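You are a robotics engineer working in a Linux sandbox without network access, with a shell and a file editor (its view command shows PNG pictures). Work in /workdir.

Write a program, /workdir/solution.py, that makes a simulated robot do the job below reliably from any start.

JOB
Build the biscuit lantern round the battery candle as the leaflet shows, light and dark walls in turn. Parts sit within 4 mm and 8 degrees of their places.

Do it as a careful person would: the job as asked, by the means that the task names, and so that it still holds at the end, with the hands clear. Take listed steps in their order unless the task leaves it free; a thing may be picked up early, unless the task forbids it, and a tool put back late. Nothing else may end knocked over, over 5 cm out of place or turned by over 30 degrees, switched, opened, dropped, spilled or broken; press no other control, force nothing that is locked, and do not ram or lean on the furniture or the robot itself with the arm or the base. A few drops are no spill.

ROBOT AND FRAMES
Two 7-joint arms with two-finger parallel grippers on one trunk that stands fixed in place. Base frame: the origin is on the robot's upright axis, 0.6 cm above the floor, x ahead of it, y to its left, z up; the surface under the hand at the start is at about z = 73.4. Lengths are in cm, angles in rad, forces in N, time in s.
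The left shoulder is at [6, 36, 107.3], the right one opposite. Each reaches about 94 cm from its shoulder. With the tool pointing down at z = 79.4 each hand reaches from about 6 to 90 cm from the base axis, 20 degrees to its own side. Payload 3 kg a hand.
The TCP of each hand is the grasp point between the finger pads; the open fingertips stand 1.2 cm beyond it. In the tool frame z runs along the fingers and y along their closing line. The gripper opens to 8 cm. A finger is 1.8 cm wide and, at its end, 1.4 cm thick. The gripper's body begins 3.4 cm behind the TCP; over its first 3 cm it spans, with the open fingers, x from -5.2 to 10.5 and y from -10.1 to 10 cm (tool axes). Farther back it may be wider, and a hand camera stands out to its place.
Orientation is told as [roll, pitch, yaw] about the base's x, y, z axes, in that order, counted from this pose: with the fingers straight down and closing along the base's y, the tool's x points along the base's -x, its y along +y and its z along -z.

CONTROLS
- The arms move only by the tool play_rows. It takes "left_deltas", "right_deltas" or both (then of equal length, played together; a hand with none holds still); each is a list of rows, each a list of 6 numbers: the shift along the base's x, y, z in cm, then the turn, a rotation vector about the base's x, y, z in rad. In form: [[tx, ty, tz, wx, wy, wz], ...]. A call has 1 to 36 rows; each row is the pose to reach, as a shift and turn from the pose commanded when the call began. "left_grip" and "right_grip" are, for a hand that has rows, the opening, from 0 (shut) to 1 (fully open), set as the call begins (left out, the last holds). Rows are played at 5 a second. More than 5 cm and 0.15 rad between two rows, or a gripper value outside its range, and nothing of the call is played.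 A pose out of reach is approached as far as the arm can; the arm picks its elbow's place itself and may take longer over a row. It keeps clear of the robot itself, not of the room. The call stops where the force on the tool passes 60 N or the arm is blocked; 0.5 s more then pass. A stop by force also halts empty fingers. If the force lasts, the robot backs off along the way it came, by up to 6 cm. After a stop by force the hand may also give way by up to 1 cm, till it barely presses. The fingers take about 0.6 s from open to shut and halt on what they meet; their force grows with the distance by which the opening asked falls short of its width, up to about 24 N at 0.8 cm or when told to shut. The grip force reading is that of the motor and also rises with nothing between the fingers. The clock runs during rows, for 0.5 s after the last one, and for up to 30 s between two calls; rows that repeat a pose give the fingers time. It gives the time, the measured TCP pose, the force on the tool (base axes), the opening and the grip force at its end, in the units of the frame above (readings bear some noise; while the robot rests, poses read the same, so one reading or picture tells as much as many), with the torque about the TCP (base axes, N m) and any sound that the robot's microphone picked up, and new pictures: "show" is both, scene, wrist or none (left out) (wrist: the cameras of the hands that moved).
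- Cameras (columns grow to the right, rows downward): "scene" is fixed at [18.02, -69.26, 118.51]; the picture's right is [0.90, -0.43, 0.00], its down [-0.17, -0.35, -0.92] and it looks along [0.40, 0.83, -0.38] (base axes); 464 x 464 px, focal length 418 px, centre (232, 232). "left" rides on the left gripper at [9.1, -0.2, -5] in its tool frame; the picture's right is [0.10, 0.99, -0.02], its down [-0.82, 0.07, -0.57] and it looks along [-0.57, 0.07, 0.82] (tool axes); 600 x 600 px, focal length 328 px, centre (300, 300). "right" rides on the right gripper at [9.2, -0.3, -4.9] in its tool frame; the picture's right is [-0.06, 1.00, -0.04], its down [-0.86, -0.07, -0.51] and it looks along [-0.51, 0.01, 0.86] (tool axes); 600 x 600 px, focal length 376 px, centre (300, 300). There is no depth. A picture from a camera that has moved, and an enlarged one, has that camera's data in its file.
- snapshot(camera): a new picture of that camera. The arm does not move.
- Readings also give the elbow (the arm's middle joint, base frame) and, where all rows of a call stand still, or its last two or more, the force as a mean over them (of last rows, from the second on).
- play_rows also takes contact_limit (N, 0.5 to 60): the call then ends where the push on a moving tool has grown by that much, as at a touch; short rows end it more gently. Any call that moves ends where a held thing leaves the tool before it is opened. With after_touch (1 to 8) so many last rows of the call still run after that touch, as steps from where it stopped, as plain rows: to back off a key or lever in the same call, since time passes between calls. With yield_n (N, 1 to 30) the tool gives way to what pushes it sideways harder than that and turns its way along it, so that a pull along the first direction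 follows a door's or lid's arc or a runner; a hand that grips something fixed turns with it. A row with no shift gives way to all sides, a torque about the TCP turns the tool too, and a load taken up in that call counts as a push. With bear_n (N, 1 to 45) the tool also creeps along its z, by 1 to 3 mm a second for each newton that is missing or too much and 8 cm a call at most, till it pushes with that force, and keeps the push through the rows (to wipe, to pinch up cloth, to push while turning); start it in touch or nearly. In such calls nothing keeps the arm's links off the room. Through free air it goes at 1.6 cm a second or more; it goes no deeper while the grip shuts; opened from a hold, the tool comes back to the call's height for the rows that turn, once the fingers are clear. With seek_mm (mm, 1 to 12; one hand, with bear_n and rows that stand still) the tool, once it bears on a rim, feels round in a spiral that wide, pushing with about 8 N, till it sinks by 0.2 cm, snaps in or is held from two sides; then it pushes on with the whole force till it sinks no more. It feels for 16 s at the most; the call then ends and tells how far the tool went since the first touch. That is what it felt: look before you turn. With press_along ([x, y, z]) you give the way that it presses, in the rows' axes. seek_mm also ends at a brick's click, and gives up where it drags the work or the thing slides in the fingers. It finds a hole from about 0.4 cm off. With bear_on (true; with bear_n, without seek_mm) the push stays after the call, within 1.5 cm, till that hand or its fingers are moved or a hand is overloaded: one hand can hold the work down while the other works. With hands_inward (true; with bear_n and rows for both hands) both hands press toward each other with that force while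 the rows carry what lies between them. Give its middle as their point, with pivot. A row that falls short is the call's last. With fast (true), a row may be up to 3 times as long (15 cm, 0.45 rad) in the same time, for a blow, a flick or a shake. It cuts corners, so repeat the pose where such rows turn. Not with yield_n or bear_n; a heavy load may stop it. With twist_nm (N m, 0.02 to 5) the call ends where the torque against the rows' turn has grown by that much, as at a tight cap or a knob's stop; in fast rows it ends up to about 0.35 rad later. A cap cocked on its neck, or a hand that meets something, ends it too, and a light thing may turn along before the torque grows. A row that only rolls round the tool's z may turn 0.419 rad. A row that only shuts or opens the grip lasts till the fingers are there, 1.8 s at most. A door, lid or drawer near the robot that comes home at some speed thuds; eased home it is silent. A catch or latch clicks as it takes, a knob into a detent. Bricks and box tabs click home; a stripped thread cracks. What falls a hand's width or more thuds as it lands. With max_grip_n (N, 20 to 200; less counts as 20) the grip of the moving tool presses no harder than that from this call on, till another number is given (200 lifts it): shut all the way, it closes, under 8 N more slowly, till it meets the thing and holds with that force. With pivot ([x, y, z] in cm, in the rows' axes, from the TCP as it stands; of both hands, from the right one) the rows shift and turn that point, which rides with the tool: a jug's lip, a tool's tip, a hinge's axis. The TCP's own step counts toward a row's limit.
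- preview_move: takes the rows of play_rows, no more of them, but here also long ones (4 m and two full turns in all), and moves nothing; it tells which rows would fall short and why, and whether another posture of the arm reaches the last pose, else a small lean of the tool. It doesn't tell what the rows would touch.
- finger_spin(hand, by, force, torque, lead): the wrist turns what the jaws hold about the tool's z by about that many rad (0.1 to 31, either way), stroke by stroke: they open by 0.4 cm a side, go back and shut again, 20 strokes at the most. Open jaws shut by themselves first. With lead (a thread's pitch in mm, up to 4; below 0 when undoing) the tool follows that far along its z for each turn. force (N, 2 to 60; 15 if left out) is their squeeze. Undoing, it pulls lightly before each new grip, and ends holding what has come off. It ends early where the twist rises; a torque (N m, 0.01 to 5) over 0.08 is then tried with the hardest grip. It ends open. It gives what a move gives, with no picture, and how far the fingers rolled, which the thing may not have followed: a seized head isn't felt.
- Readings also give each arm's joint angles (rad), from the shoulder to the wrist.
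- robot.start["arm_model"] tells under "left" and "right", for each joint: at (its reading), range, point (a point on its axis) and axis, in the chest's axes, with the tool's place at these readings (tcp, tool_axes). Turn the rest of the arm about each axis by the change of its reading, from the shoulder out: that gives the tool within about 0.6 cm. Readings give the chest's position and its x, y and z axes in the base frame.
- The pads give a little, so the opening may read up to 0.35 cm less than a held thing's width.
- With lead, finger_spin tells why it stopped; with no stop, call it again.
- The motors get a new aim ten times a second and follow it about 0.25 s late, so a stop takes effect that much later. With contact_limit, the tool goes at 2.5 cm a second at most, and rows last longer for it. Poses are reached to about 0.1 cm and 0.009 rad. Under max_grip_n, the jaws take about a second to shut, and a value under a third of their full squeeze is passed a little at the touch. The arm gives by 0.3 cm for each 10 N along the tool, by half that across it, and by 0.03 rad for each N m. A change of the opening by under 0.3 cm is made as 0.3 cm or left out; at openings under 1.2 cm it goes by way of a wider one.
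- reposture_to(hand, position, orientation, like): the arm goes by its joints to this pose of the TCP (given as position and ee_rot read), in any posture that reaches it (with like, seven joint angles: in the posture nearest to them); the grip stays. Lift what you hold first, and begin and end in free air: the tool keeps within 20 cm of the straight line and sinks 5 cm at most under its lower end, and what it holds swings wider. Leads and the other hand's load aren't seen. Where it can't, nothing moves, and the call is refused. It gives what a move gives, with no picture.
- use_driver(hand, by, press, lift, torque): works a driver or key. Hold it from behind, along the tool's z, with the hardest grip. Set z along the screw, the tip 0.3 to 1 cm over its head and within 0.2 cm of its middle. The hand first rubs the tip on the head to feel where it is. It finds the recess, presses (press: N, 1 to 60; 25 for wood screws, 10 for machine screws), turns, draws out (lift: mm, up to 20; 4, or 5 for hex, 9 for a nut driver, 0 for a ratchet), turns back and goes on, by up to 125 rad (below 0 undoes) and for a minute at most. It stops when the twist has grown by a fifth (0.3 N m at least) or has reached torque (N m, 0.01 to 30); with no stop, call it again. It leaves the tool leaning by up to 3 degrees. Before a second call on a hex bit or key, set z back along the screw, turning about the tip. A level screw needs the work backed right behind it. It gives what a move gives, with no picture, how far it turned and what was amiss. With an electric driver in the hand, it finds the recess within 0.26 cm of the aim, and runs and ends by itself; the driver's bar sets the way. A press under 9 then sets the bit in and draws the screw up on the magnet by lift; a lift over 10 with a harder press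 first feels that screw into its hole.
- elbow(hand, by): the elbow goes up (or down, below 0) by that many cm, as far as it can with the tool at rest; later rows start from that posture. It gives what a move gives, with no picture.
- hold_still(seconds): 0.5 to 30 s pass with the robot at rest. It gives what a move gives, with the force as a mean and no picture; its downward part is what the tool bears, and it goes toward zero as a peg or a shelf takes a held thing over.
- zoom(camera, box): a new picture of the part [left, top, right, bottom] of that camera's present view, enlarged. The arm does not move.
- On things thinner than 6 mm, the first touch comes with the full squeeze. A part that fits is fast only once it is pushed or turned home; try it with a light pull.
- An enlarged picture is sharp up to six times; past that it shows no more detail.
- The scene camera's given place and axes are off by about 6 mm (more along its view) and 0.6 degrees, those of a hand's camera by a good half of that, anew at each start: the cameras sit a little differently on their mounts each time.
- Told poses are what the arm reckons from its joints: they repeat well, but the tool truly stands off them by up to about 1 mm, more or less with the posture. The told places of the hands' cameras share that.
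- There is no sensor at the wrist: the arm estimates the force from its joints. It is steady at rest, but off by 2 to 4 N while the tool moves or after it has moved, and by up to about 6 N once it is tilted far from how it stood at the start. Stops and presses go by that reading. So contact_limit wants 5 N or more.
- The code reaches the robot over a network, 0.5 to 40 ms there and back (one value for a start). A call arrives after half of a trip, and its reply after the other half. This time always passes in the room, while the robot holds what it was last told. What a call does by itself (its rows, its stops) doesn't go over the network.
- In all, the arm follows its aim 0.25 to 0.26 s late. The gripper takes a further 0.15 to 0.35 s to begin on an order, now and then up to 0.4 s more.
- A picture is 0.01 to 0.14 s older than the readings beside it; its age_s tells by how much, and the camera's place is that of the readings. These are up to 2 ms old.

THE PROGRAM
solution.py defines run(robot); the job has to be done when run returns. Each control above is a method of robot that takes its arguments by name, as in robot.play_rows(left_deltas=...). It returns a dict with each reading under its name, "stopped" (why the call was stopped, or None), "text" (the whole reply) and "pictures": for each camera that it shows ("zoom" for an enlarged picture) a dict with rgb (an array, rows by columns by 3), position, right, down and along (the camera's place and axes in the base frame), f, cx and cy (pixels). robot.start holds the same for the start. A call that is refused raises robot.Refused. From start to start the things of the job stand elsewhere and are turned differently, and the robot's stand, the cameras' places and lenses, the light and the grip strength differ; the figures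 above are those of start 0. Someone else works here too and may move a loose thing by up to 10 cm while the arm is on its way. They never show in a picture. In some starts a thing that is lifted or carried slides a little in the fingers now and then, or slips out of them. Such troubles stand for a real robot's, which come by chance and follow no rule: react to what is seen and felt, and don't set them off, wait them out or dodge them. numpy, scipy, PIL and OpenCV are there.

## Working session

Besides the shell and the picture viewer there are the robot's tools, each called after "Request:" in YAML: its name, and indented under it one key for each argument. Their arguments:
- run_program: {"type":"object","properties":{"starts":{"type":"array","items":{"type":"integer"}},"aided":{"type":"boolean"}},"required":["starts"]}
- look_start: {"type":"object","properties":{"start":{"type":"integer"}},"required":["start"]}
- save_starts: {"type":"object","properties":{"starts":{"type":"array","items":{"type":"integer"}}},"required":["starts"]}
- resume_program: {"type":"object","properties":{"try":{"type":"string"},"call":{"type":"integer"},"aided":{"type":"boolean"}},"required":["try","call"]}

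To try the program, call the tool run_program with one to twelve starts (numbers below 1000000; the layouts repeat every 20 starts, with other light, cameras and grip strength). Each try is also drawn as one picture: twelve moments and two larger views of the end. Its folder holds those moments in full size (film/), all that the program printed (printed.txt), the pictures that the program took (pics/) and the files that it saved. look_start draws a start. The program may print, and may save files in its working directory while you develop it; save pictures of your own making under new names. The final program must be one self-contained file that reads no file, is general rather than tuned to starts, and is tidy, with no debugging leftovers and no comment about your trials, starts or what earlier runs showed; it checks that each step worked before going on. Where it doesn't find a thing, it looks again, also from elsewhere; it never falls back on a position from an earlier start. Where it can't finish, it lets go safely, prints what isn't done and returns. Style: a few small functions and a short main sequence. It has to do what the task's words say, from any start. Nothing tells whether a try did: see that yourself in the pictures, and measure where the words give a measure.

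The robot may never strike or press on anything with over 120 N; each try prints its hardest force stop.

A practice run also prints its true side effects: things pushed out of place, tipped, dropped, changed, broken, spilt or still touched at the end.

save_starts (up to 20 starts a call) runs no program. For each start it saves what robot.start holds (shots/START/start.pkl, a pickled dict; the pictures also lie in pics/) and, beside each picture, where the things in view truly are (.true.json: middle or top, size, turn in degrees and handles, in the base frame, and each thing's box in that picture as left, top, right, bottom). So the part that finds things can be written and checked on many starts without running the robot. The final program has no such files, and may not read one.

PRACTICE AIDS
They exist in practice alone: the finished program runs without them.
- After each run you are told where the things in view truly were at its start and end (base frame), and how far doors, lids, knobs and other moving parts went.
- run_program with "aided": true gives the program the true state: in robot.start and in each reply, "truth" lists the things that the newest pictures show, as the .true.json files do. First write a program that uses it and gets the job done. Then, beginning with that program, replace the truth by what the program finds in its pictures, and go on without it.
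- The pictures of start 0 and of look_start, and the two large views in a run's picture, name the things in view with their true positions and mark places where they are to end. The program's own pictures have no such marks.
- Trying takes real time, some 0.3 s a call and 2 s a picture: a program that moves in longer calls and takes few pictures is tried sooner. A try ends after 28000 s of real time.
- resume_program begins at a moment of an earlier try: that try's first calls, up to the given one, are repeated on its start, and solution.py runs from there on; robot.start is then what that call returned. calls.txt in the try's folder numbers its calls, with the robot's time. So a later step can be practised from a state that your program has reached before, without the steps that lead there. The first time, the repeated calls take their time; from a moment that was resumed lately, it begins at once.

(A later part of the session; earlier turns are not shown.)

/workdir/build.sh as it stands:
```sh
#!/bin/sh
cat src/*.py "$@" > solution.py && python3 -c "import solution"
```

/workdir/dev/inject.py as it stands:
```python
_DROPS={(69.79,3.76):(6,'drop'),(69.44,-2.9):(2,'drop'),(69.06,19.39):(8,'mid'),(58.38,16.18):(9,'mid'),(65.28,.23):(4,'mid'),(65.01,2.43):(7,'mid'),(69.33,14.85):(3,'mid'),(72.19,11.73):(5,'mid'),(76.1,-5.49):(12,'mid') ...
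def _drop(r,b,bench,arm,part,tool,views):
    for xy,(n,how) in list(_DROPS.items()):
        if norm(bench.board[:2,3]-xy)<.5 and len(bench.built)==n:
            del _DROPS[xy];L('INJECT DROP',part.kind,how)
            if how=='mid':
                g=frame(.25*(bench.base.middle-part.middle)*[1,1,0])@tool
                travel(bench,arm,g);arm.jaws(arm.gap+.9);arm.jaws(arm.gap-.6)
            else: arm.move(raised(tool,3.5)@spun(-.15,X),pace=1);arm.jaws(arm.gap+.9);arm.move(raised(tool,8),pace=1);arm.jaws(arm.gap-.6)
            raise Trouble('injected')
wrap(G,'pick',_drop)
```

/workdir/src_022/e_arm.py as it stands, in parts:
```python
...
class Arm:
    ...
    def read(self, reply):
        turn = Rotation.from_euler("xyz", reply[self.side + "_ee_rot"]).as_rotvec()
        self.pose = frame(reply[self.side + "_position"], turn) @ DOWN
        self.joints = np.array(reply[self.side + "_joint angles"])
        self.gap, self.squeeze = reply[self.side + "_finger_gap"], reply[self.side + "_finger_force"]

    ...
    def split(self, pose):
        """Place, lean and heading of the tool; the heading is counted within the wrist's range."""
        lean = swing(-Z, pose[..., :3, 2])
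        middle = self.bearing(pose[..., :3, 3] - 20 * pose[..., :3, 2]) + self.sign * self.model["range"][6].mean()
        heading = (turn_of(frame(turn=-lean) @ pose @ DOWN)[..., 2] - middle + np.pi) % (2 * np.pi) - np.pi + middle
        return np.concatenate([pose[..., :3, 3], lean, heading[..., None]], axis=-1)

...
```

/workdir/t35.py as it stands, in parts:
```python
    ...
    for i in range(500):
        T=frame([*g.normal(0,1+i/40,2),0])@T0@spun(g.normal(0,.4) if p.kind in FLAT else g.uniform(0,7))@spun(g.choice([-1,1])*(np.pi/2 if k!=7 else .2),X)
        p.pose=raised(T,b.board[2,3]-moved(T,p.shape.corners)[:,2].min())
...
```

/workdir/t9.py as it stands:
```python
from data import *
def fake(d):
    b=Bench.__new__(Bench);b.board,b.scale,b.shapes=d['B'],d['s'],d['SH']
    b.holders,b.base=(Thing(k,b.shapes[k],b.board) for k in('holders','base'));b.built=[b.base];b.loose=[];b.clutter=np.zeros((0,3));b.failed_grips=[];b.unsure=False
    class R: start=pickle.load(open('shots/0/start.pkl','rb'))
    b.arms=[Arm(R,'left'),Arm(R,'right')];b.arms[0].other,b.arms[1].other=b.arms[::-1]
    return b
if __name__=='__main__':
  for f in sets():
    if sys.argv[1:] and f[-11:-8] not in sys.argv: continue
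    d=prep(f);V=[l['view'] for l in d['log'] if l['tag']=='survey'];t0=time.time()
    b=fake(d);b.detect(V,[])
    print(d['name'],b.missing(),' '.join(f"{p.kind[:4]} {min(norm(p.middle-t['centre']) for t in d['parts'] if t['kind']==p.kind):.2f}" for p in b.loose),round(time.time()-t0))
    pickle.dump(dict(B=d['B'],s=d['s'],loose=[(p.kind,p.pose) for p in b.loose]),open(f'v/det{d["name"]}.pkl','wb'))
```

```bash
cd /workdir && ./build.sh && export OMP_NUM_THREADS=1; sed 's/(np.pi\/2 if k!=7 else .2)/float(sys.argv[4])/' t35.py > t58.py; (timeout 500 python3 t58.py candle 0 6 2.37 > v/r0.txt 2>&1 & timeout 500 python3 t58.py candle 0 6 1.57 > v/r1.txt 2>&1; wait); cut -c1-250 v/r0.txt v/r1.txt; cat t11.py | head -50
```

```text
0 100 0 [-12. -17.] 96 ASIDE(ca:r47/15$2.4L) ca:r54/36$2.9
1 101 0 [ 11. -12.] 113 TROUBLE: THE CANDLE CANNOT BE GRIPPED WHERE IT IS FAILED
2 102 0 [-13.   0.] -57 ASIDE(ca:r47/0L) ca:l54/36$2.4
3 103 0 [-18.  20.] 107 ASIDE(ar:l0/0) ASIDE(ca:l47/0L) ca:l54/36$2.4
4 104 0 [-6. 13.] 119 TROUBLE: THE CANDLE CANNOT BE GRIPPED WHERE IT IS FAILED
5 105 0 [-18.  -1.] -44 TROUBLE: THE CANDLE CANNOT BE GRIPPED WHERE IT IS FAILED
0 100 0 [-12. -17.] 95 ASIDE(ca:l14/15L) ca:r54/36$2.9
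1 101 0 [ 12. -12.] 114 TROUBLE: THE CANDLE CANNOT BE GRIPPED WHERE IT IS FAILED
2 102 0 [-14.   1.] -57 ASIDE(ca:l1/0L) ca:l54/36$2.4
3 103 0 [-19.  21.] 149 ASIDE(st:l0/0) ASIDE(ca:l14/15L) ca:l54/36$2.4
4 104 0 [-6. 13.] 119 TROUBLE: THE CANDLE CANNOT BE GRIPPED WHERE IT IS FAILED
5 105 0 [-18.  -4.] -177 ca:r25/36
import data as D
from t9 import *
out=[]
ln=lambda T:int(round(np.degrees(np.arccos(min(1,-T[2,2])))))
def carry(b,part,site,r,views):
    c,arm,tool,seat=r;hold=inv(tool)@part.pose;end=site.bearer.pose@seat@inv(hold)
    arm.aim=raised(tool,10);o=outlook(b,arm,part,raised(end,site.depth),hold)
    s=f"{part.kind[:2]}:{arm.side[0]}{ln(tool)}/{ln(end)}"+('E' if part.kind in FLAT and width_of(part,tool)>2 else '')+('!W' if norm(o-arm.other.home)<1 else '')+(f'${c:.1f}' if c>2 else '')
    if not site.depth: s='ASIDE('+s+('L' if seat[2,2]<.5 else '')+')'
    if not site.depth or c>2 or '!' in s or ALL: out.append(s)
    part.pose=site.bearer.pose@seat
ALL=False
D.carry=carry;D.inspect=lambda *a:[];D.stand_back=lambda *a:None
class Stop(Exception): pass
def stop(*a): raise Stop
def dry(b,steps=STEPS,room=True):
    out.clear();D.print=lambda *a:out.append(str(a[0]).upper());D.survey=lambda *a:None
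    for k in ("roof", "large ring", "small ring", "dome")*room: persist(b,make_room,k,3)
    b.unsure=False
    D.survey=stop
    try:
        for k in steps:
            if not persist(b,add,k,12): raise Stop
    except (Stop,Trouble): out.append('FAILED');return False
    return True
SH={}
def shapes(s):
    if s not in SH: SH[s]={k:Shape(*[g*s for g in v]) for k,v in SOLIDS.items()}
    return SH[s]
def settle(b,kind,xy,heading):
    e=b.beyond(np.array(xy));i=e.argmax();T=frame([*xy,0])@spun(heading);r=b.shapes[kind].corners[:,0].max()
    if e[i]>r-.3: return raised(T,-1.2*b.scale)
    if e[i]>0:
        n=np.eye(3)[i]*np.sign(xy[i]-BOARD_MIDDLE[i]);a=np.arcsin(min(.65,1.2/(r+e[i])));p=np.r_[xy,0]-e[i]*n
        return frame(p,a*np.cross(Z,n))@frame(-p)@T
    return T
def clear(b,t,gap):
    P=moved(t.pose,t.shape.corners if 'wall' not in t.kind else t.shape.points[::5])[:,:2]
    return all(cKDTree(moved(o.pose,o.shape.points)[:,:2]).query(P)[0].min()>(gap if o.kind!='holders' else .1) for o in b.without())
def synth(seed):
    g=np.random.default_rng(seed);s=g.choice([.925,.96,1.]);U=g.uniform
    b=fake(dict(B=frame([U(58,77),U(-6,20),U(73.7,75.7)],U(-.13,.13)*Z),s=s,SH=shapes(s)))
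    def put(kind,f,gap):
        while True:
            t=b.thing(kind,b.board@f())
            if clear(b,t,gap) and t.middle[0]<89: return b.loose.append(t)
    for i,(x,y) in enumerate([(x,y) for x in(-10.4,-2.6,5.2) for y in(16.4,25)]):
        put(g.permutation(b.missing()[1:7-i])[0] if 0 else str(g.choice([k for k in b.missing() if 'wall' in k])),lambda:frame([s*x+U(-2.7,2.7),s*y+U(-2.3,2.3),0])@spun(np.pi/2+U(-.35,.35)),1)
    put('roof',lambda:frame([s*7+U(-5,4),-23*s+U(-7,7),0])@spun(U(0,6)),.8)
    put('crescent',lambda:frame([-15*s+U(-3,3),-26*s+U(-3,3),0])@spun(U(0,6)),.8)
```

```bash
cd /workdir && python3 - <<'E'
s=open('dev/inject.py').read().split('\n')
s[0]="_DROPS={(69.44,-2.9):(2,'drop'),(66.16,8.91):(11,'mid'),(66.32,.22):(1,'mid'),(73.55,2.01):(12,'drop'),(69.49,-1.74):(12,'mid'),(63.55,11.18):(12,'drop'),(71.74,4.83):(11,'mid'),(63.05,-1.23):(1,'mid'),(64.22,7.29):(10,'mid'),(58.78,14.37):(12,'drop')}"
open('dev/inject.py','w').write('\n'.join(s))
E
./build.sh dev/log.py dev/inject.py && rm -rf src_024 && cp -r src src_024; df -h . | tail -1
```

```text
/dev/vda        252G   12G   70G  15% /
```

Request:
run_program:
  starts: [740,742,745,746,747,750,751,752,753,759]

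```text
start 740: the program ran to its end; ended at 1209 s after 838 calls; force stops 0; side effects: none; picture: runs/024_start740/film.png
truly, at the start (base frame, cm): battery candle middle [51.1, -8.3, 76.4], turned 148.0 degrees; star wall middle [61.9, 33.8, 79.0], turned -96.0 degrees; arch wall middle [55.2, 32.8, 79.0], turned -93.0 degrees; star wall middle [70.6, 23.1, 79.0], turned -93.0 degrees; arch wall middle [52.6, 22.8, 79.0], turned 103.0 degrees; star wall middle [69.7, 34.0, 79.0], turned 82.0 degrees; arch wall middle [60.7, 21.3, 79.0], turned -75.0 degrees; lantern roof middle [69.7, -15.9, 77.9], turned -80.0 degrees; large ring biscuit middle [47.8, 8.9, 75.3], turned 8.0 degrees; small ring biscuit middle [42.5, -19.8, 74.9], turned -104.0 degrees; meringue dome middle [77.4, 0.8, 75.7], turned 79.0 degrees; crescent topper middle [46.1, -17.2, 77.7], turned 38.0 degrees; cookie pack middle [52.2, -31.3, 75.2], turned -82.0 degrees; lantern base middle [64.3, 7.3, 76.1], turned -93.0 degrees; wooden parts board middle [62.3, 7.4, 74.7], turned -93.0 degrees; cookie pack middle [68.5, -31.1, 75.2], turned -93.0 degrees
truly, at the end (base frame, cm): battery candle middle [64.3, 7.2, 78.3], turned -167.0 degrees; star wall middle [66.5, 2.9, 80.9], turned -153.0 degrees; arch wall middle [61.7, 3.1, 80.9], turned -33.0 degrees; star wall middle [59.5, 7.4, 80.9], turned -93.0 degrees; arch wall middle [62.1, 11.5, 80.9], turned -152.0 degrees; star wall middle [66.9, 11.3, 80.9], turned -33.0 degrees; arch wall middle [69.1, 7.0, 80.9], turned -92.0 degrees; lantern roof middle [64.2, 7.2, 87.9], turned -32.0 degrees; large ring biscuit middle [64.2, 7.2, 86.7], turned 9.0 degrees; small ring biscuit middle [64.3, 7.2, 88.0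], turned -137.0 degrees; meringue dome middle [64.2, 7.2, 89.7], turned 35.0 degrees; crescent topper middle [64.2, 7.1, 91.9], turned 86.0 degrees; cookie pack middle [45.9, -40.9, 75.2], turned -89.0 degrees; brown carton left bottom flap middle [43.7, -56.2, 74.5], turned to 0.0 degrees (shut 90.0, open 0.0); cookie pack middle [57.6, -41.8, 75.2], turned -87.0 degrees; cookie pack middle [52.2, -31.3, 75.2], turned -82.0 degrees
truly, parts that move: brown carton left bottom flap turns from 90 (shut) to 0 (open) degrees: 0 at the start, 0 to 0 on the way, 0 at the end
Trouble: injected
The lantern is built.

start 742: the program ran to its end; ended at 1042 s after 698 calls; force stops 0; side effects: none; picture: runs/024_start742/film.png
truly, at the start (base frame, cm): battery candle middle [50.8, -0.6, 76.8], turned -138.0 degrees; star wall middle [67.8, 16.3, 79.5], turned -98.0 degrees; arch wall middle [62.4, 23.8, 79.5], turned 86.0 degrees; star wall middle [61.7, 15.1, 79.5], turned 86.0 degrees; arch wall middle [54.4, 24.4, 79.5], turned -94.0 degrees; star wall middle [52.1, 14.9, 79.5], turned 91.0 degrees; arch wall middle [68.4, 24.8, 79.5], turned 85.0 degrees; lantern roof middle [67.4, -24.7, 78.4], turned 53.0 degrees; large ring biscuit middle [50.8, -19.3, 75.7], turned 56.0 degrees; small ring biscuit middle [44.5, -11.4, 75.7], turned -120.0 degrees; meringue dome middle [45.8, 18.6, 76.2], turned 38.0 degrees; crescent topper middle [46.7, -28.3, 78.1], turned -103.0 degrees; folded teal t-shirt middle [66.1, 47.8, 76.8], turned -93.0 degrees; folded teal t-shirt middle [66.7, 47.0, 74.8], turned -96.0 degrees; lantern base middle [63.1, -1.2, 76.6], turned -94.0 degrees; wooden parts board middle [61.1, -1.1, 75.2], turned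 -94.0 degrees
truly, at the end (base frame, cm): battery candle middle [63.1, -1.2, 78.7], turned -76.0 degrees; star wall middle [58.3, -0.9, 81.4], turned -95.0 degrees; arch wall middle [67.8, -1.6, 81.4], turned 85.0 degrees; star wall middle [65.1, -5.6, 81.4], turned -155.0 degrees; arch wall middle [60.9, 3.1, 81.4], turned 25.0 degrees; star wall middle [65.7, 2.7, 81.4], turned 145.0 degrees; arch wall middle [60.3, -5.2, 81.4], turned 145.0 degrees; lantern roof middle [63.0, -1.3, 88.3], turned 87.0 degrees; large ring biscuit middle [63.0, -1.2, 87.1], turned 69.0 degrees; small ring biscuit middle [63.0, -1.3, 88.4], turned -131.0 degrees; meringue dome middle [63.1, -1.2, 90.1], turned 53.0 degrees; crescent topper middle [63.1, -1.3, 92.3], turned -95.0 degrees; cookie pack middle [42.7, -50.1, 76.4], turned 67.0 degrees; cookie pack middle [45.6, -39.1, 75.5], turned -69.0 degrees; cookie pack middle [60.7, -49.7, 75.5], turned -106.0 degrees; brown carton left bottom flap middle [44.0, -63.5, 74.9], turned to 0.0 degrees (shut 90.0, open 0.0)
truly, parts that move: brown carton left bottom flap turns from 90 (shut) to 0 (open) degrees: 0 at the start, 0 to 0 on the way, 0 at the end
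Trouble: injected
The lantern is built.

start 745: the program ran to its end; ended at 1734 s after 1174 calls; force stops 0; side effects: none; picture: runs/024_start745/film.png
truly, at the start (base frame, cm): battery candle middle [45.8, -0.2, 75.5], turned -84.0 degrees; star wall middle [55.4, 23.2, 78.7], turned 104.0 degrees; arch wall middle [63.2, 24.6, 78.7], turned 100.0 degrees; star wall middle [72.5, 15.4, 78.7], turned -93.0 degrees; arch wall middle [63.2, 14.6, 78.7], turned 103.0 degrees; star wall middle [74.3, 23.4, 78.7], turned 89.0 degrees; arch wall middle [57.2, 16.3, 78.7], turned -93.0 degrees; lantern roof middle [71.3, -18.3, 77.7], turned -86.0 degrees; large ring biscuit middle [55.6, -29.3, 75.0], turned 58.0 degrees; small ring biscuit middle [47.2, -11.6, 75.1], turned 99.0 degrees; meringue dome middle [50.8, 26.3, 75.6], turned -88.0 degrees; crescent topper middle [49.3, -25.9, 77.4], turned 60.0 degrees; cookie pack middle [55.7, -37.5, 78.0], turned -99.0 degrees; cookie pack middle [71.6, -38.9, 75.1], turned -123.0 degrees; lantern base middle [66.4, 0.3, 75.9], turned -93.0 degrees; wooden parts board middle [64.4, 0.4, 74.6], turned -93.0 degrees
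truly, at the end (base frame, cm): star wall middle [68.9, 4.1, 80.5], turned 147.0 degrees; arch wall middle [63.9, -3.6, 80.5], turned 147.0 degrees; star wall middle [61.8, 0.4, 80.5], turned -93.0 degrees; arch wall middle [64.4, 4.3, 80.5], turned -153.0 degrees; star wall middle [68.5, -3.9, 80.5], turned -153.0 degrees; arch wall middle [71.0, 0.0, 80.5], turned -93.0 degrees; lantern roof middle [66.4, 0.3, 87.2], turned -93.0 degrees; large ring biscuit middle [66.4, 0.4, 86.0], turned -55.0 degrees; small ring biscuit middle [66.4, 0.3, 87.3], turned 97.0 degrees; meringue dome middle [66.4, 0.3, 88.9], turned -163.0 degrees; crescent topper middle [67.1, -17.3, 75.8], turned 33.0 degrees; cookie pack middle [55.7, -37.5, 78.0], turned -99.0 degrees; cookie pack middle [48.0, -48.9, 75.1], turned -86.0 degrees; cookie pack middle [61.1, -48.5, 75.1], turned -95.0 degrees; brown carton left bottom flap middle [48.3, -62.3, 74.4], turned to 0.0 degrees (shut 90.0, open 0.0); brown carton front bottom flap middle [47.7, -65.8, 73.7], turned to 0.0 degrees (shut 90.0, open 0.0)
truly, parts that move: brown carton left bottom flap turns from 90 (shut) to 0 (open) degrees: 0 at the start, 0 to 0 on the way, 0 at the end; brown carton front bottom flap turns from 90 (shut) to 0 (open) degrees: 0 at the start, 0 to 0 on the way, 0 at the end
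Trouble: injected
Trouble: the crescent does not sit right
Trouble: the crescent cannot be gripped where it is
Trouble: the crescent cannot be gripped where it is
Trouble: the crescent cannot be gripped where it is
Trouble: the crescent cannot be gripped where it is
Trouble: the crescent cannot be gripped where it is
Trouble: the crescent cannot be gripped where it is
Trouble: the crescent cannot be gripped where it is
Trouble: the crescent cannot be gripped where it is
Trouble: the crescent cannot be gripped where it is
Trouble: the crescent cannot be gripped where it is
Trouble: the crescent cannot be gripped where it is
Trouble: the crescent cannot be gripped where it is
Not done: crescent.

start 746: the program ran to its end; ended at 1347 s after 847 calls; force stops 0; side effects: none; picture: runs/024_start746/film.png
truly, at the start (base frame, cm): battery candle middle [82.7, -4.1, 77.6], turned 45.0 degrees; star wall middle [65.1, 9.9, 80.1], turned 93.0 degrees; arch wall middle [57.1, 20.0, 80.1], turned 85.0 degrees; star wall middle [74.3, 12.6, 80.1], turned -89.0 degrees; arch wall middle [57.1, 12.3, 80.1], turned 96.0 degrees; star wall middle [71.8, 20.5, 80.1], turned 92.0 degrees; arch wall middle [66.5, 20.8, 80.1], turned -89.0 degrees; lantern roof middle [77.5, -29.4, 79.0], turned 10.0 degrees; large ring biscuit middle [84.4, -14.7, 76.5], turned -75.0 degrees; small ring biscuit middle [50.8, -25.0, 76.2], turned 101.0 degrees; meringue dome middle [72.5, -17.4, 77.0], turned -114.0 degrees; crescent topper middle [54.3, -29.2, 78.8], turned 87.0 degrees; cookie pack middle [61.6, -41.6, 76.5], turned -101.0 degrees; folded teal t-shirt middle [67.8, 46.2, 77.7], turned -87.0 degrees; cookie pack middle [75.3, -41.7, 76.5], turned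 -96.0 degrees; folded teal t-shirt middle [68.5, 45.5, 75.7], turned -90.0 degrees
truly, at the end (base frame, cm): battery candle middle [69.5, -2.9, 79.4], turned -45.0 degrees; star wall middle [64.9, -3.0, 81.9], turned 92.0 degrees; arch wall middle [67.2, -6.9, 81.9], turned 151.0 degrees; star wall middle [71.7, 1.0, 81.9], turned -29.0 degrees; arch wall middle [74.0, -2.8, 81.9], turned 92.0 degrees; star wall middle [71.8, -6.8, 81.9], turned 31.0 degrees; arch wall middle [67.1, 1.0, 81.9], turned 32.0 degrees; lantern roof middle [69.4, -2.9, 88.5], turned -28.0 degrees; large ring biscuit middle [69.5, -2.9, 87.3], turned -48.0 degrees; small ring biscuit middle [69.5, -2.9, 88.6], turned 133.0 degrees; meringue dome middle [69.4, -2.9, 90.2], turned -173.0 degrees; crescent topper middle [69.4, -2.9, 92.3], turned -87.0 degrees; cookie pack middle [55.0, -53.3, 76.5], turned -85.0 degrees; cookie pack middle [61.6, -41.6, 76.5], turned -101.0 degrees; folded teal t-shirt middle [67.8, 46.2, 77.7], turned -87.0 degrees; cookie pack middle [67.3, -52.1, 77.6], turned 152.0 degrees
Trouble: the candle has moved
Trouble: injected
Trouble: no star wall was found
The lantern is built.

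start 747: the program ran to its end; ended at 1344 s after 910 calls; force stops 0; side effects: none; picture: runs/024_start747/film.png
truly, at the start (base frame, cm): battery candle middle [55.1, -11.1, 76.0], turned -64.0 degrees; star wall middle [56.0, 36.5, 78.5], turned 98.0 degrees; arch wall middle [45.5, 29.6, 78.5], turned -81.0 degrees; star wall middle [59.7, 28.8, 78.5], turned -96.0 degrees; arch wall middle [46.8, 36.5, 78.5], turned -84.0 degrees; star wall middle [59.4, 36.8, 78.5], turned 93.0 degrees; arch wall middle [54.8, 30.9, 78.5], turned -82.0 degrees; lantern roof middle [69.3, -10.6, 77.4], turned 49.0 degrees; large ring biscuit middle [41.2, -0.2, 74.7], turned -79.0 degrees; small ring biscuit middle [71.9, 6.7, 75.0], turned -11.0 degrees; meringue dome middle [47.4, 22.3, 75.4], turned 103.0 degrees; crescent topper middle [45.1, -12.9, 77.2], turned -38.0 degrees; cookie pack middle [68.1, -25.7, 75.0], turned -95.0 degrees; cookie pack middle [48.2, -26.0, 75.0], turned -91.0 degrees; cookie pack middle [62.3, -35.0, 75.0], turned -92.0 degrees; cookie pack middle [50.5, -34.8, 76.0], turned 90.0 degrees
truly, at the end (base frame, cm): battery candle middle [58.8, 14.3, 77.8], turned 57.0 degrees; star wall middle [54.4, 13.9, 80.2], turned 96.0 degrees; arch wall middle [57.0, 10.3, 80.2], turned -24.0 degrees; star wall middle [60.7, 18.4, 80.2], turned -24.0 degrees; arch wall middle [56.2, 18.0, 80.2], turned 36.0 degrees; star wall middle [61.4, 10.7, 80.2], turned -144.0 degrees; arch wall middle [63.2, 14.8, 80.2], turned -83.0 degrees; lantern roof middle [58.8, 14.3, 86.7], turned 157.0 degrees; large ring biscuit middle [58.8, 14.3, 85.6], turned -53.0 degrees; small ring biscuit middle [58.8, 14.3, 86.8], turned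 -56.0 degrees; meringue dome middle [58.8, 14.2, 88.4], turned 148.0 degrees; crescent topper middle [58.8, 14.4, 90.4], turned 96.0 degrees; cookie pack middle [50.5, -34.8, 76.0], turned 90.0 degrees; brown carton left bottom flap middle [54.1, -47.6, 74.3], turned to 0.0 degrees (shut 90.0, open 0.0); brown carton front bottom flap middle [53.7, -51.1, 73.6], turned to 0.0 degrees (shut 90.0, open 0.0); cookie pack middle [48.2, -26.0, 75.0], turned -91.0 degrees
truly, parts that move: brown carton left bottom flap turns from 90 (shut) to 0 (open) degrees: 0 at the start, 0 to 0 on the way, 0 at the end; brown carton front bottom flap turns from 90 (shut) to 0 (open) degrees: 0 at the start, 0 to 0 on the way, 0 at the end
Trouble: injected
Trouble: the left arm stopped: it fell short
Trouble: the left arm stopped: it fell short
The lantern is built.

start 750: the program ran to its end; ended at 1199 s after 832 calls; force stops 0; side effects: none; picture: runs/024_start750/film.png
truly, at the start (base frame, cm): battery candle middle [59.7, 21.4, 77.4], turned -102.0 degrees; star wall middle [79.0, 17.0, 79.9], turned 89.0 degrees; arch wall middle [69.4, 27.3, 79.9], turned 70.0 degrees; star wall middle [62.8, 24.5, 79.9], turned -88.0 degrees; arch wall middle [64.1, 17.3, 79.9], turned 89.0 degrees; star wall middle [79.2, 25.2, 79.9], turned 89.0 degrees; arch wall middle [71.5, 17.2, 79.9], turned -91.0 degrees; lantern roof middle [83.1, -21.1, 78.9], turned -142.0 degrees; large ring biscuit middle [66.9, -16.3, 76.4], turned 8.0 degrees; small ring biscuit middle [64.4, -25.9, 76.4], turned -145.0 degrees; meringue dome middle [54.1, -9.9, 76.3], turned -65.0 degrees; crescent topper middle [60.0, -20.8, 78.6], turned -73.0 degrees; cookie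 pack middle [61.9, -35.3, 78.9], turned -41.0 degrees; cookie pack middle [76.7, -34.8, 76.5], turned -118.0 degrees; cookie pack middle [56.3, -45.2, 76.5], turned -107.0 degrees; cookie pack middle [72.3, -44.8, 77.3], turned 99.0 degrees
truly, at the end (base frame, cm): battery candle middle [73.6, 2.1, 79.2], turned 124.0 degrees; star wall middle [69.2, 2.1, 81.7], turned 89.0 degrees; arch wall middle [71.3, -1.8, 81.7], turned -31.0 degrees; star wall middle [75.9, 5.9, 81.7], turned -31.0 degrees; arch wall middle [71.5, 6.0, 81.7], turned -152.0 degrees; star wall middle [75.8, -1.9, 81.7], turned -151.0 degrees; arch wall middle [78.1, 1.9, 81.7], turned -91.0 degrees; lantern roof middle [73.6, 2.1, 88.2], turned -31.0 degrees; large ring biscuit middle [73.6, 2.0, 87.0], turned 41.0 degrees; small ring biscuit middle [73.5, 2.0, 88.2], turned -39.0 degrees; meringue dome middle [73.5, 2.1, 89.9], turned -154.0 degrees; crescent topper middle [73.6, 2.0, 91.9], turned 89.0 degrees; cookie pack middle [56.3, -45.2, 76.5], turned -107.0 degrees; cookie pack middle [61.9, -35.3, 78.9], turned -41.0 degrees; brown carton left bottom flap middle [58.1, -61.2, 75.7], turned to 0.0 degrees (shut 90.0, open 0.0); brown carton front bottom flap middle [57.6, -64.7, 75.1], turned to 0.0 degrees (shut 90.0, open 0.0)
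truly, parts that move: brown carton left bottom flap turns from 90 (shut) to 0 (open) degrees: 0 at the start, 0 to 0 on the way, 0 at the end; brown carton front bottom flap turns from 90 (shut) to 0 (open) degrees: 0 at the start, 0 to 0 on the way, 0 at the end
Trouble: injected
The lantern is built.

start 751: the program ran to its end; ended at 1210 s after 818 calls; force stops 0; side effects: none; picture: runs/024_start751/film.png
truly, at the start (base frame, cm): battery candle middle [58.4, -4.1, 76.2], turned -47.0 degrees; star wall middle [76.6, 21.0, 78.6], turned 85.0 degrees; arch wall middle [69.2, 21.6, 78.6], turned 85.0 degrees; star wall middle [66.5, 15.5, 78.6], turned -103.0 degrees; arch wall middle [59.2, 22.7, 78.6], turned 101.0 degrees; star wall middle [63.0, 12.3, 78.6], turned 95.0 degrees; arch wall middle [74.2, 12.6, 78.6], turned 81.0 degrees; lantern roof middle [73.5, -30.2, 77.6], turned -12.0 degrees; large ring biscuit middle [49.4, -3.3, 74.7], turned -99.0 degrees; small ring biscuit middle [57.0, 1.0, 75.1], turned 41.0 degrees; meringue dome middle [80.0, 20.1, 75.6], turned -69.0 degrees; crescent topper middle [55.0, -24.6, 77.4], turned -170.0 degrees; folded teal t-shirt middle [73.4, 47.2, 76.4], turned -94.0 degrees; folded teal t-shirt middle [74.0, 46.4, 74.3], turned -96.0 degrees; cookie pack middle [58.6, -43.1, 75.2], turned -91.0 degrees; cookie pack middle [69.6, -41.9, 75.2], turned -93.0 degrees
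truly, at the end (base frame, cm): battery candle middle [69.5, -1.8, 77.9], turned -13.0 degrees; star wall middle [72.1, 1.9, 80.4], turned 145.0 degrees; arch wall middle [67.6, 2.3, 80.4], turned -155.0 degrees; star wall middle [71.4, -5.8, 80.4], turned 25.0 degrees; arch wall middle [66.9, -5.5, 80.4], turned 145.0 degrees; star wall middle [65.0, -1.4, 80.4], turned 85.0 degrees; arch wall middle [74.0, -2.1, 80.4], turned 85.0 degrees; lantern roof middle [69.5, -1.7, 86.9], turned -35.0 degrees; large ring biscuit middle [69.5, -1.7, 85.7], turned -65.0 degrees; small ring biscuit middle [69.5, -1.7, 87.0], turned 41.0 degrees; meringue dome middle [69.5, -1.8, 88.6], turned -54.0 degrees; crescent topper middle [69.5, -1.7, 90.6], turned -95.0 degrees; cookie pack middle [48.7, -49.3, 75.2], turned -135.0 degrees; cookie pack middle [58.6, -43.1, 75.2], turned -91.0 degrees; brown carton left bottom flap middle [49.6, -63.7, 74.5], turned to 0.0 degrees (shut 90.0, open 0.0); cookie pack middle [66.1, -52.2, 76.0], turned -128.0 degrees
truly, parts that move: brown carton left bottom flap turns from 90 (shut) to 0 (open) degrees: 0 at the start, 0 to 0 on the way, 0 at the end
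Trouble: the candle has moved
Trouble: injected
The lantern is built.

start 752: the program ran to its end; ended at 1813 s after 1112 calls; force stops 0; side effects: none; picture: runs/024_start752/film.png
truly, at the start (base frame, cm): battery candle middle [52.8, 1.5, 77.7], turned 114.0 degrees; star wall middle [61.3, 34.2, 80.3], turned -82.0 degrees; arch wall middle [51.8, 35.5, 80.3], turned -87.0 degrees; star wall middle [58.2, 27.1, 80.3], turned -81.0 degrees; arch wall middle [52.2, 26.8, 80.3], turned 93.0 degrees; star wall middle [66.2, 36.8, 80.3], turned 93.0 degrees; arch wall middle [68.2, 27.6, 80.3], turned 93.0 degrees; lantern roof middle [75.2, -14.0, 79.2], turned -12.0 degrees; large ring biscuit middle [60.5, -18.6, 76.6], turned 61.0 degrees; small ring biscuit middle [57.7, -6.8, 76.6], turned -18.0 degrees; meringue dome middle [48.2, -4.9, 77.0], turned -109.0 degrees; crescent topper middle [49.7, -17.5, 79.0], turned 16.0 degrees; cookie pack middle [56.4, -26.9, 79.1], turned -101.0 degrees; lantern base middle [63.5, 11.2, 77.4], turned -87.0 degrees; wooden parts board middle [61.6, 11.1, 76.0], turned -87.0 degrees; folded teal t-shirt middle [60.4, 60.2, 77.7], turned -86.0 degrees
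truly, at the end (base frame, cm): battery candle middle [63.5, 11.2, 79.6], turned 84.0 degrees; star wall middle [66.2, 7.1, 82.2], turned 32.0 degrees; arch wall middle [61.4, 6.8, 82.2], turned -27.0 degrees; star wall middle [58.8, 10.9, 82.2], turned -87.0 degrees; arch wall middle [68.4, 11.4, 82.2], turned 93.0 degrees; star wall middle [65.7, 15.4, 82.2], turned 153.0 degrees; arch wall middle [61.0, 15.2, 82.2], turned -147.0 degrees; lantern roof middle [63.5, 11.2, 89.2], turned -27.0 degrees; large ring biscuit middle [63.5, 11.3, 88.0], turned 165.0 degrees; small ring biscuit middle [63.5, 11.2, 89.3], turned -18.0 degrees; crescent topper middle [50.8, -20.3, 76.4], turned 12.0 degrees; cookie pack middle [51.0, -39.8, 76.6], turned -84.0 degrees; brown carton left bottom flap middle [47.4, -54.5, 75.8], turned to 0.0 degrees (shut 90.0, open 0.0); brown carton front bottom flap middle [47.5, -58.1, 75.1], turned to 0.0 degrees (shut 90.0, open 0.0); brown carton left wall middle [55.8, -53.4, 75.8], turned to 2.0 degrees (shut 90.0, open 0.0); cookie pack middle [56.4, -26.9, 79.1], turned -101.0 degrees
truly, parts that move: brown carton left bottom flap turns from 90 (shut) to 0 (open) degrees: 0 at the start, 0 to 0 on the way, 0 at the end; brown carton front bottom flap turns from 90 (shut) to 0 (open) degrees: 0 at the start, 0 to 0 on the way, 0 at the end; brown carton left wall turns from 90 (shut) to 0 (open) degrees: 2 at the start, 2 to 2 on the way, 2 at the end; brown carton left top flap turns from 90 (shut) to 0 (open) degrees: 0 at the start, 0 to 0 on the way, 0 at the end
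Trouble: injected
Trouble: no crescent was found
Trouble: no crescent was found
Trouble: no crescent was found
Trouble: no crescent was found
Trouble: no crescent was found
Trouble: no crescent was found
Trouble: no crescent was found
Trouble: no crescent was found
Trouble: no crescent was found
Trouble: no crescent was found
Trouble: no crescent was found
Not done: crescent.

start 753: the program ran to its end; ended at 1066 s after 690 calls; force stops 0; side effects: none; picture: runs/024_start753/film.png
truly, at the start (base frame, cm): battery candle middle [53.3, 19.9, 76.1], turned 23.0 degrees; star wall middle [67.1, 22.2, 78.7], turned -101.0 degrees; arch wall middle [69.8, 27.3, 78.7], turned 83.0 degrees; star wall middle [76.6, 21.0, 78.7], turned -88.0 degrees; arch wall middle [60.8, 20.5, 78.7], turned 92.0 degrees; star wall middle [77.9, 28.5, 78.7], turned 100.0 degrees; arch wall middle [58.6, 31.2, 78.7], turned 87.0 degrees; lantern roof middle [80.1, -13.6, 77.6], turned -92.0 degrees; large ring biscuit middle [59.4, -10.6, 75.0], turned -9.0 degrees; small ring biscuit middle [52.7, -18.5, 74.7], turned -75.0 degrees; meringue dome middle [51.9, -7.9, 74.9], turned 161.0 degrees; crescent topper middle [56.0, -22.5, 77.3], turned 139.0 degrees; lantern base middle [71.8, 4.8, 75.8], turned -88.0 degrees; wooden parts board middle [69.8, 4.8, 74.4], turned -88.0 degrees; cookie pack middle [63.3, -34.0, 75.0], turned -110.0 degrees; folded teal t-shirt middle [69.5, 53.9, 76.1], turned -87.0 degrees
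truly, at the end (base frame, cm): battery candle middle [71.8, 4.8, 77.9], turned -52.0 degrees; star wall middle [67.1, 4.6, 80.5], turned -88.0 degrees; arch wall middle [69.3, 8.8, 80.5], turned -148.0 degrees; star wall middle [74.4, 0.8, 80.5], turned 32.0 degrees; arch wall middle [76.6, 5.0, 80.5], turned 92.0 degrees; star wall middle [74.0, 9.0, 80.5], turned 152.0 degrees; arch wall middle [69.5, 0.6, 80.5], turned 152.0 degrees; lantern roof middle [71.7, 4.9, 87.5], turned -88.0 degrees; large ring biscuit middle [71.7, 5.0, 86.2], turned -40.0 degrees; small ring biscuit middle [71.7, 5.0, 87.5], turned 155.0 degrees; meringue dome middle [71.7, 5.0, 89.2], turned 140.0 degrees; crescent topper middle [71.8, 4.9, 91.3], turned -88.0 degrees; cookie pack middle [57.7, -42.1, 75.0], turned -110.0 degrees; cookie pack middle [63.3, -34.0, 75.0], turned -110.0 degrees; brown carton left bottom flap middle [59.6, -59.1, 74.2], turned to 0.0 degrees (shut 90.0, open 0.0); brown carton front bottom flap middle [59.3, -62.6, 73.5], turned to 0.0 degrees (shut 90.0, open 0.0)
truly, parts that move: brown carton left bottom flap turns from 90 (shut) to 0 (open) degrees: 0 at the start, 0 to 0 on the way, 0 at the end; brown carton front bottom flap turns from 90 (shut) to 0 (open) degrees: 0 at the start, 0 to 0 on the way, 0 at the end
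Trouble: the large ring has moved
Trouble: injected
The lantern is built.

start 759: the program ran to its end; ended at 1153 s after 788 calls; force stops 0; side effects: none; picture: runs/024_start759/film.png
truly, at the start (base frame, cm): 
truly, at the end (base frame, cm): battery candle middle [66.1, 8.9, 79.3], turned 131.0 degrees; star wall middle [61.5, 9.2, 81.9], turned -94.0 degrees; arch wall middle [64.1, 13.1, 81.9], turned 26.0 degrees; star wall middle [68.2, 4.6, 81.9], turned -154.0 degrees; arch wall middle [63.5, 4.9, 81.9], turned 146.0 degrees; star wall middle [68.8, 12.8, 81.9], turned -35.0 degrees; arch wall middle [70.9, 8.5, 81.9], turned -95.0 degrees; lantern roof middle [66.1, 9.0, 88.8], turned -94.0 degrees; large ring biscuit middle [66.1, 9.1, 87.6], turned 89.0 degrees; small ring biscuit middle [66.1, 9.0, 88.9], turned 29.0 degrees; meringue dome middle [66.1, 9.0, 90.6], turned 25.0 degrees; crescent topper middle [66.1, 9.0, 92.7], turned 86.0 degrees; cookie pack middle [46.0, -37.1, 76.3], turned -72.0 degrees; brown carton left bottom flap middle [47.0, -53.3, 75.6], turned to 0.0 degrees (shut 90.0, open 0.0); brown carton front bottom flap middle [46.4, -56.8, 75.0], turned to 0.0 degrees (shut 90.0, open 0.0); brown carton left wall middle [55.5, -54.0, 75.6], turned to 2.0 degrees (shut 90.0, open 0.0)
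truly, parts that move: brown carton left bottom flap turns from 90 (shut) to 0 (open) degrees: 0 at the start, 0 to 0 on the way, 0 at the end; brown carton front bottom flap turns from 90 (shut) to 0 (open) degrees: 0 at the start, 0 to 0 on the way, 0 at the end; brown carton left wall turns from 90 (shut) to 0 (open) degrees: 2 at the start, 2 to 2 on the way, 2 at the end
Trouble: injected
The lantern is built.
```

```bash
cd /workdir; awk '/SEATED dome/{f=1} f' runs/024_start745/log.txt | grep -v "fit.* \(base\|roof\)" | head -52 | cut -c1-190; echo; grep -B3 "TROUBLE the left" runs/024_start747/log.txt | cut -c1-420
```

```text
1192.4 c816 SEATED dome [-0.09 0.04 0.06 | -0.1 -0.0 -0.1]
1194.5 c817 plan crescent None 0.0s
1206.7 c823    fit#259 crescent q0.69 col0.66 n4 [0.00 0.01 -0.01 | 0.7 -0.9 -0.3] 
1206.7 c823 plan crescent None 0.0s
1206.7 c823 plan crescent None 0.0s
1206.7 c823 plan crescent None 0.0s
1206.7 c823 plan crescent None 0.0s
1206.7 c823 plan crescent None 0.0s
1206.7 c823 plan crescent None 0.0s
1206.7 c823 plan crescent None 0.0s
1206.7 c823 plan crescent None 0.0s
1206.7 c823 plan crescent None 0.0s
1206.7 c823 plan crescent None 0.0s
1206.7 c823 TROUBLE the crescent cannot be gripped where it is
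1232.8 c840 REPOSTURE right [1.941, 0.873, -2.297, 2.571, 0.641, 1.3, -0.768] [-0.202, -0.559, -0.014, 2.608, -0.007, 1.098, -0.213] None
1242.7 c848 survey#260 [(8,)] MISSING ['crescent']
1264.4 c856 survey#261 [('cresc', 67.1, -17.2, 76.0, 72), (3,)]  []
1264.4 c856 plan crescent None 0.0s
1270.8 c860    fit#262 crescent q0.89 col0.69 n1 [0.01 0.00 -0.19 | 1.9 -2.8 1.0] 
1270.8 c860 plan crescent None 0.0s
1270.8 c860 plan crescent None 0.0s
1270.8 c860 plan crescent None 0.1s
1270.8 c860 plan crescent None 0.1s
1270.8 c860 plan crescent None 0.1s
1270.8 c860 plan crescent None 0.1s
1270.8 c860 plan crescent None 0.1s
1270.8 c860 plan crescent None 0.1s
1270.8 c860 plan crescent None 0.1s
1270.8 c860 plan crescent None 0.1s
1270.8 c860 TROUBLE the crescent cannot be gripped where it is
1301.6 c884 survey#263 [('cresc', 67.2, -17.3, 75.8, 67), (8,)]  []
1301.6 c884 plan crescent None 0.0s
1315.5 c890    fit#264 crescent q0.88 col0.71 n1 [-0.02 0.05 0.04 | 0.1 -0.0 -0.0] 
1315.5 c890 plan crescent None 0.0s
1315.5 c890 plan crescent None 0.0s
1315.5 c890 plan crescent None 0.0s
1315.5 c890 plan crescent None 0.0s
1315.5 c890 plan crescent None 0.0s
1315.5 c890 plan crescent None 0.0s
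1315.5 c890 plan crescent None 0.0s
1315.5 c890 plan crescent None 0.0s
1315.5 c890 plan crescent None 0.0s
1315.5 c890 plan crescent None 0.0s
1315.5 c890 TROUBLE the crescent cannot be gripped where it is
1345.5 c914 survey#265 [('cresc', 67.2, -17.2, 75.8, 67), (8,)]  []
1345.5 c914 plan crescent None 0.0s
1359.4 c920    fit#266 crescent q0.89 col0.72 n1 [-0.08 0.04 -0.05 | 0.7 0.3 0.7] 
1359.4 c920 plan crescent None 0.0s
1359.4 c920 plan crescent None 0.0s
1359.4 c920 plan crescent None 0.0s
1359.4 c920 plan crescent None 0.0s
1359.4 c920 plan crescent None 0.0s

1199.8 c827   slip [-0.23 0.11 -0.09 | -2.2 14.2 -2.2]
1201.7 c828   play left {} miss [-3.18 -0.02 -1.02 | -0.1 1.0 -0.4] gap 3.63 3.0 F [2.5 0.9 0.1] it fell short
1201.7 c828   TEXT ['left hand out of reach, approached as far as the arm can: row 4 (row 4: the arm is stretched; short by 0.6 cm and 0.017 rad)', "left joints allow a turn about the tool's z of: [1.222, -4.712]"] [59.9  14.37 98.01 -0.07  1.18  0.   -3.09] [0.042, 1.297, 0.684, 0.487, -0.002, 2.508, -2.435]
1201.7 c828 TROUBLE the left arm stopped: it fell short
1208.5 c832   play left {} miss [7.49 17.45 3.09 | 60.9 -25.0 143.8] gap 3.63 3.0 F [ 1.9 -0.2  0.9] it fell short
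1208.5 c832   TEXT ['left hand out of reach, approached as far as the arm can: row 1 (row 1: the arm is stretched; short by 1.1 cm and 0.0 rad)', "left joints allow a turn about the tool's z of: [1.396, -4.712]"] [59.69 14.39 99.94 -0.07  1.18  0.   -3.09] [0.058, 1.306, 0.71, 0.419, 0.0, 2.562, -2.403]
1208.5 c832 TROUBLE the left arm stopped: it fell short
```

```bash
cd /workdir && grep -B32 "TROUBLE the crescent does not sit" runs/024_start745/log.txt | grep -v "fit.* \(base\|roof\)\|None" | cut -c1-190; python3 show.py 24:745 262 $(grep -B8 "TROUBLE the crescent does not sit" runs/024_start745/log.txt | grep -o "fit#[0-9]* cresc" | tr -dc '0-9\n' | tail -2) 24:752 $(awk '/INJECT/{f=1} f' runs/024_start752/log.txt | grep -o "survey#[0-9]*" | tr -dc '0-9\n' | sed -n 2,3p)
```

```text
 803.3 c568 plan large ring cost 2.39 right [ 55.69 -29.29  75.6    0.23  -0.07   0.    -1.37] [66.03  0.33 86.73  0.08 -0.16  0.    0.46] 0.2s
 823.2 c578 scan#175 4830
 830.7 c582    fit#176 large ring q0.88 col0.63 n1 [0.00 0.03 0.10 | -1.1 1.1 -0.9] 
 830.7 c582 plan large ring cost 2.45 right [ 55.7  -29.26  76.07  -0.4    0.03   0.     1.5 ] [66.7   0.15 87.08  0.43  0.65 -0.   -0.58] 0.1s
 845.3 c590 scan#177 2717
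 860.7 c597    fit#178 crescent q0.83 col0.77 n1 [-0.05 -0.03 0.07 | -0.2 -0.0 0.7] 
 860.7 c597 plan crescent cost 0.21 right [ 49.29 -25.8   78.55  -0.     0.     0.     1.04] [52.86 -4.69 78.51 -0.   -0.    0.    0.47] 0.1s
 860.7 c597 plan crescent cost 0.21 right [ 49.29 -25.8   78.55  -0.     0.     0.     1.04] [ 65.08 -18.61  78.51  -0.    -0.     0.     0.47] 0.1s
 860.7 c597 plan crescent cost 4.68 right [ 65.08 -18.61  79.16   0.56   0.28  -0.     2.04] [51.45 -3.77 74.92 -0.52 -0.79  0.    2.56] 0.7s
 872.5 c600   play right {'contact_limit': 9} miss [0.01 -0.04 0.02 | -0.1 -0.1 0.1] gap 1.6 0.0 F [-1.4 -1.3  2.3] 
 872.5 c601    fit#179 crescent q0.84 col0.69 n1 [0.00 0.04 -0.00 | 0.0 -0.1 -0.2] 
 872.5 c601    fit#180 crescent q0.84 col0.71 n1 [-0.00 -0.03 0.00 | 0.1 -0.1 -0.0] 
 876.0 c602   play right {'contact_limit': 9} miss [-0.03 0.04 0.03 | -0.1 -0.1 0.1] gap 1.6 0.1 F [-0.6 -0.6  1.9] 
 880.1 c606   feel 1.6 0.1
 885.3 c611   feel 0.68 1.4
 885.3 c611 PINCH 0.65 0.68 1.1 True 9s
 889.3 c615    fit#181 crescent q0.87 col0.41 n1 [0.02 0.05 -0.05 | 0.0 -0.0 0.0] 
 889.3 c615   slip [-0.04 0.04 0.05 | -0.0 -0.1 -0.0]
 891.4 c618    fit#182 crescent q0.85 col0.53 n1 [0.03 0.01 -0.06 | 0.3 -0.4 -0.2] 
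 891.4 c618   slip [-0.02 -0.00 0.06 | -0.1 -0.5 0.2]
 893.7 c621   play right {'contact_limit': 8} miss [-0.01 0.01 0.01 | 0.0 0.1 -0.2] gap 0.68 1.2 F [ 0.3 -0.2  1.8] 
 893.7 c623    fit#183 crescent q0.85 col0.53 n1 [-0.01 -0.01 0.02 | -0.1 0.1 -0.1] 
 893.7 c623   slip [0.01 -0.00 -0.02 | 0.0 0.1 0.1]
 897.5 c627    fit#184 crescent q0.40 col0.27 n4 [0.24 0.47 -0.08 | -3.4 -1.6 3.1] FAIL
 897.5 c627 NOT SEATED crescent [0.00 0.00 0.00 | 0.0 0.0 -0.0]
 897.5 c627 TROUBLE the crescent does not sit right
```

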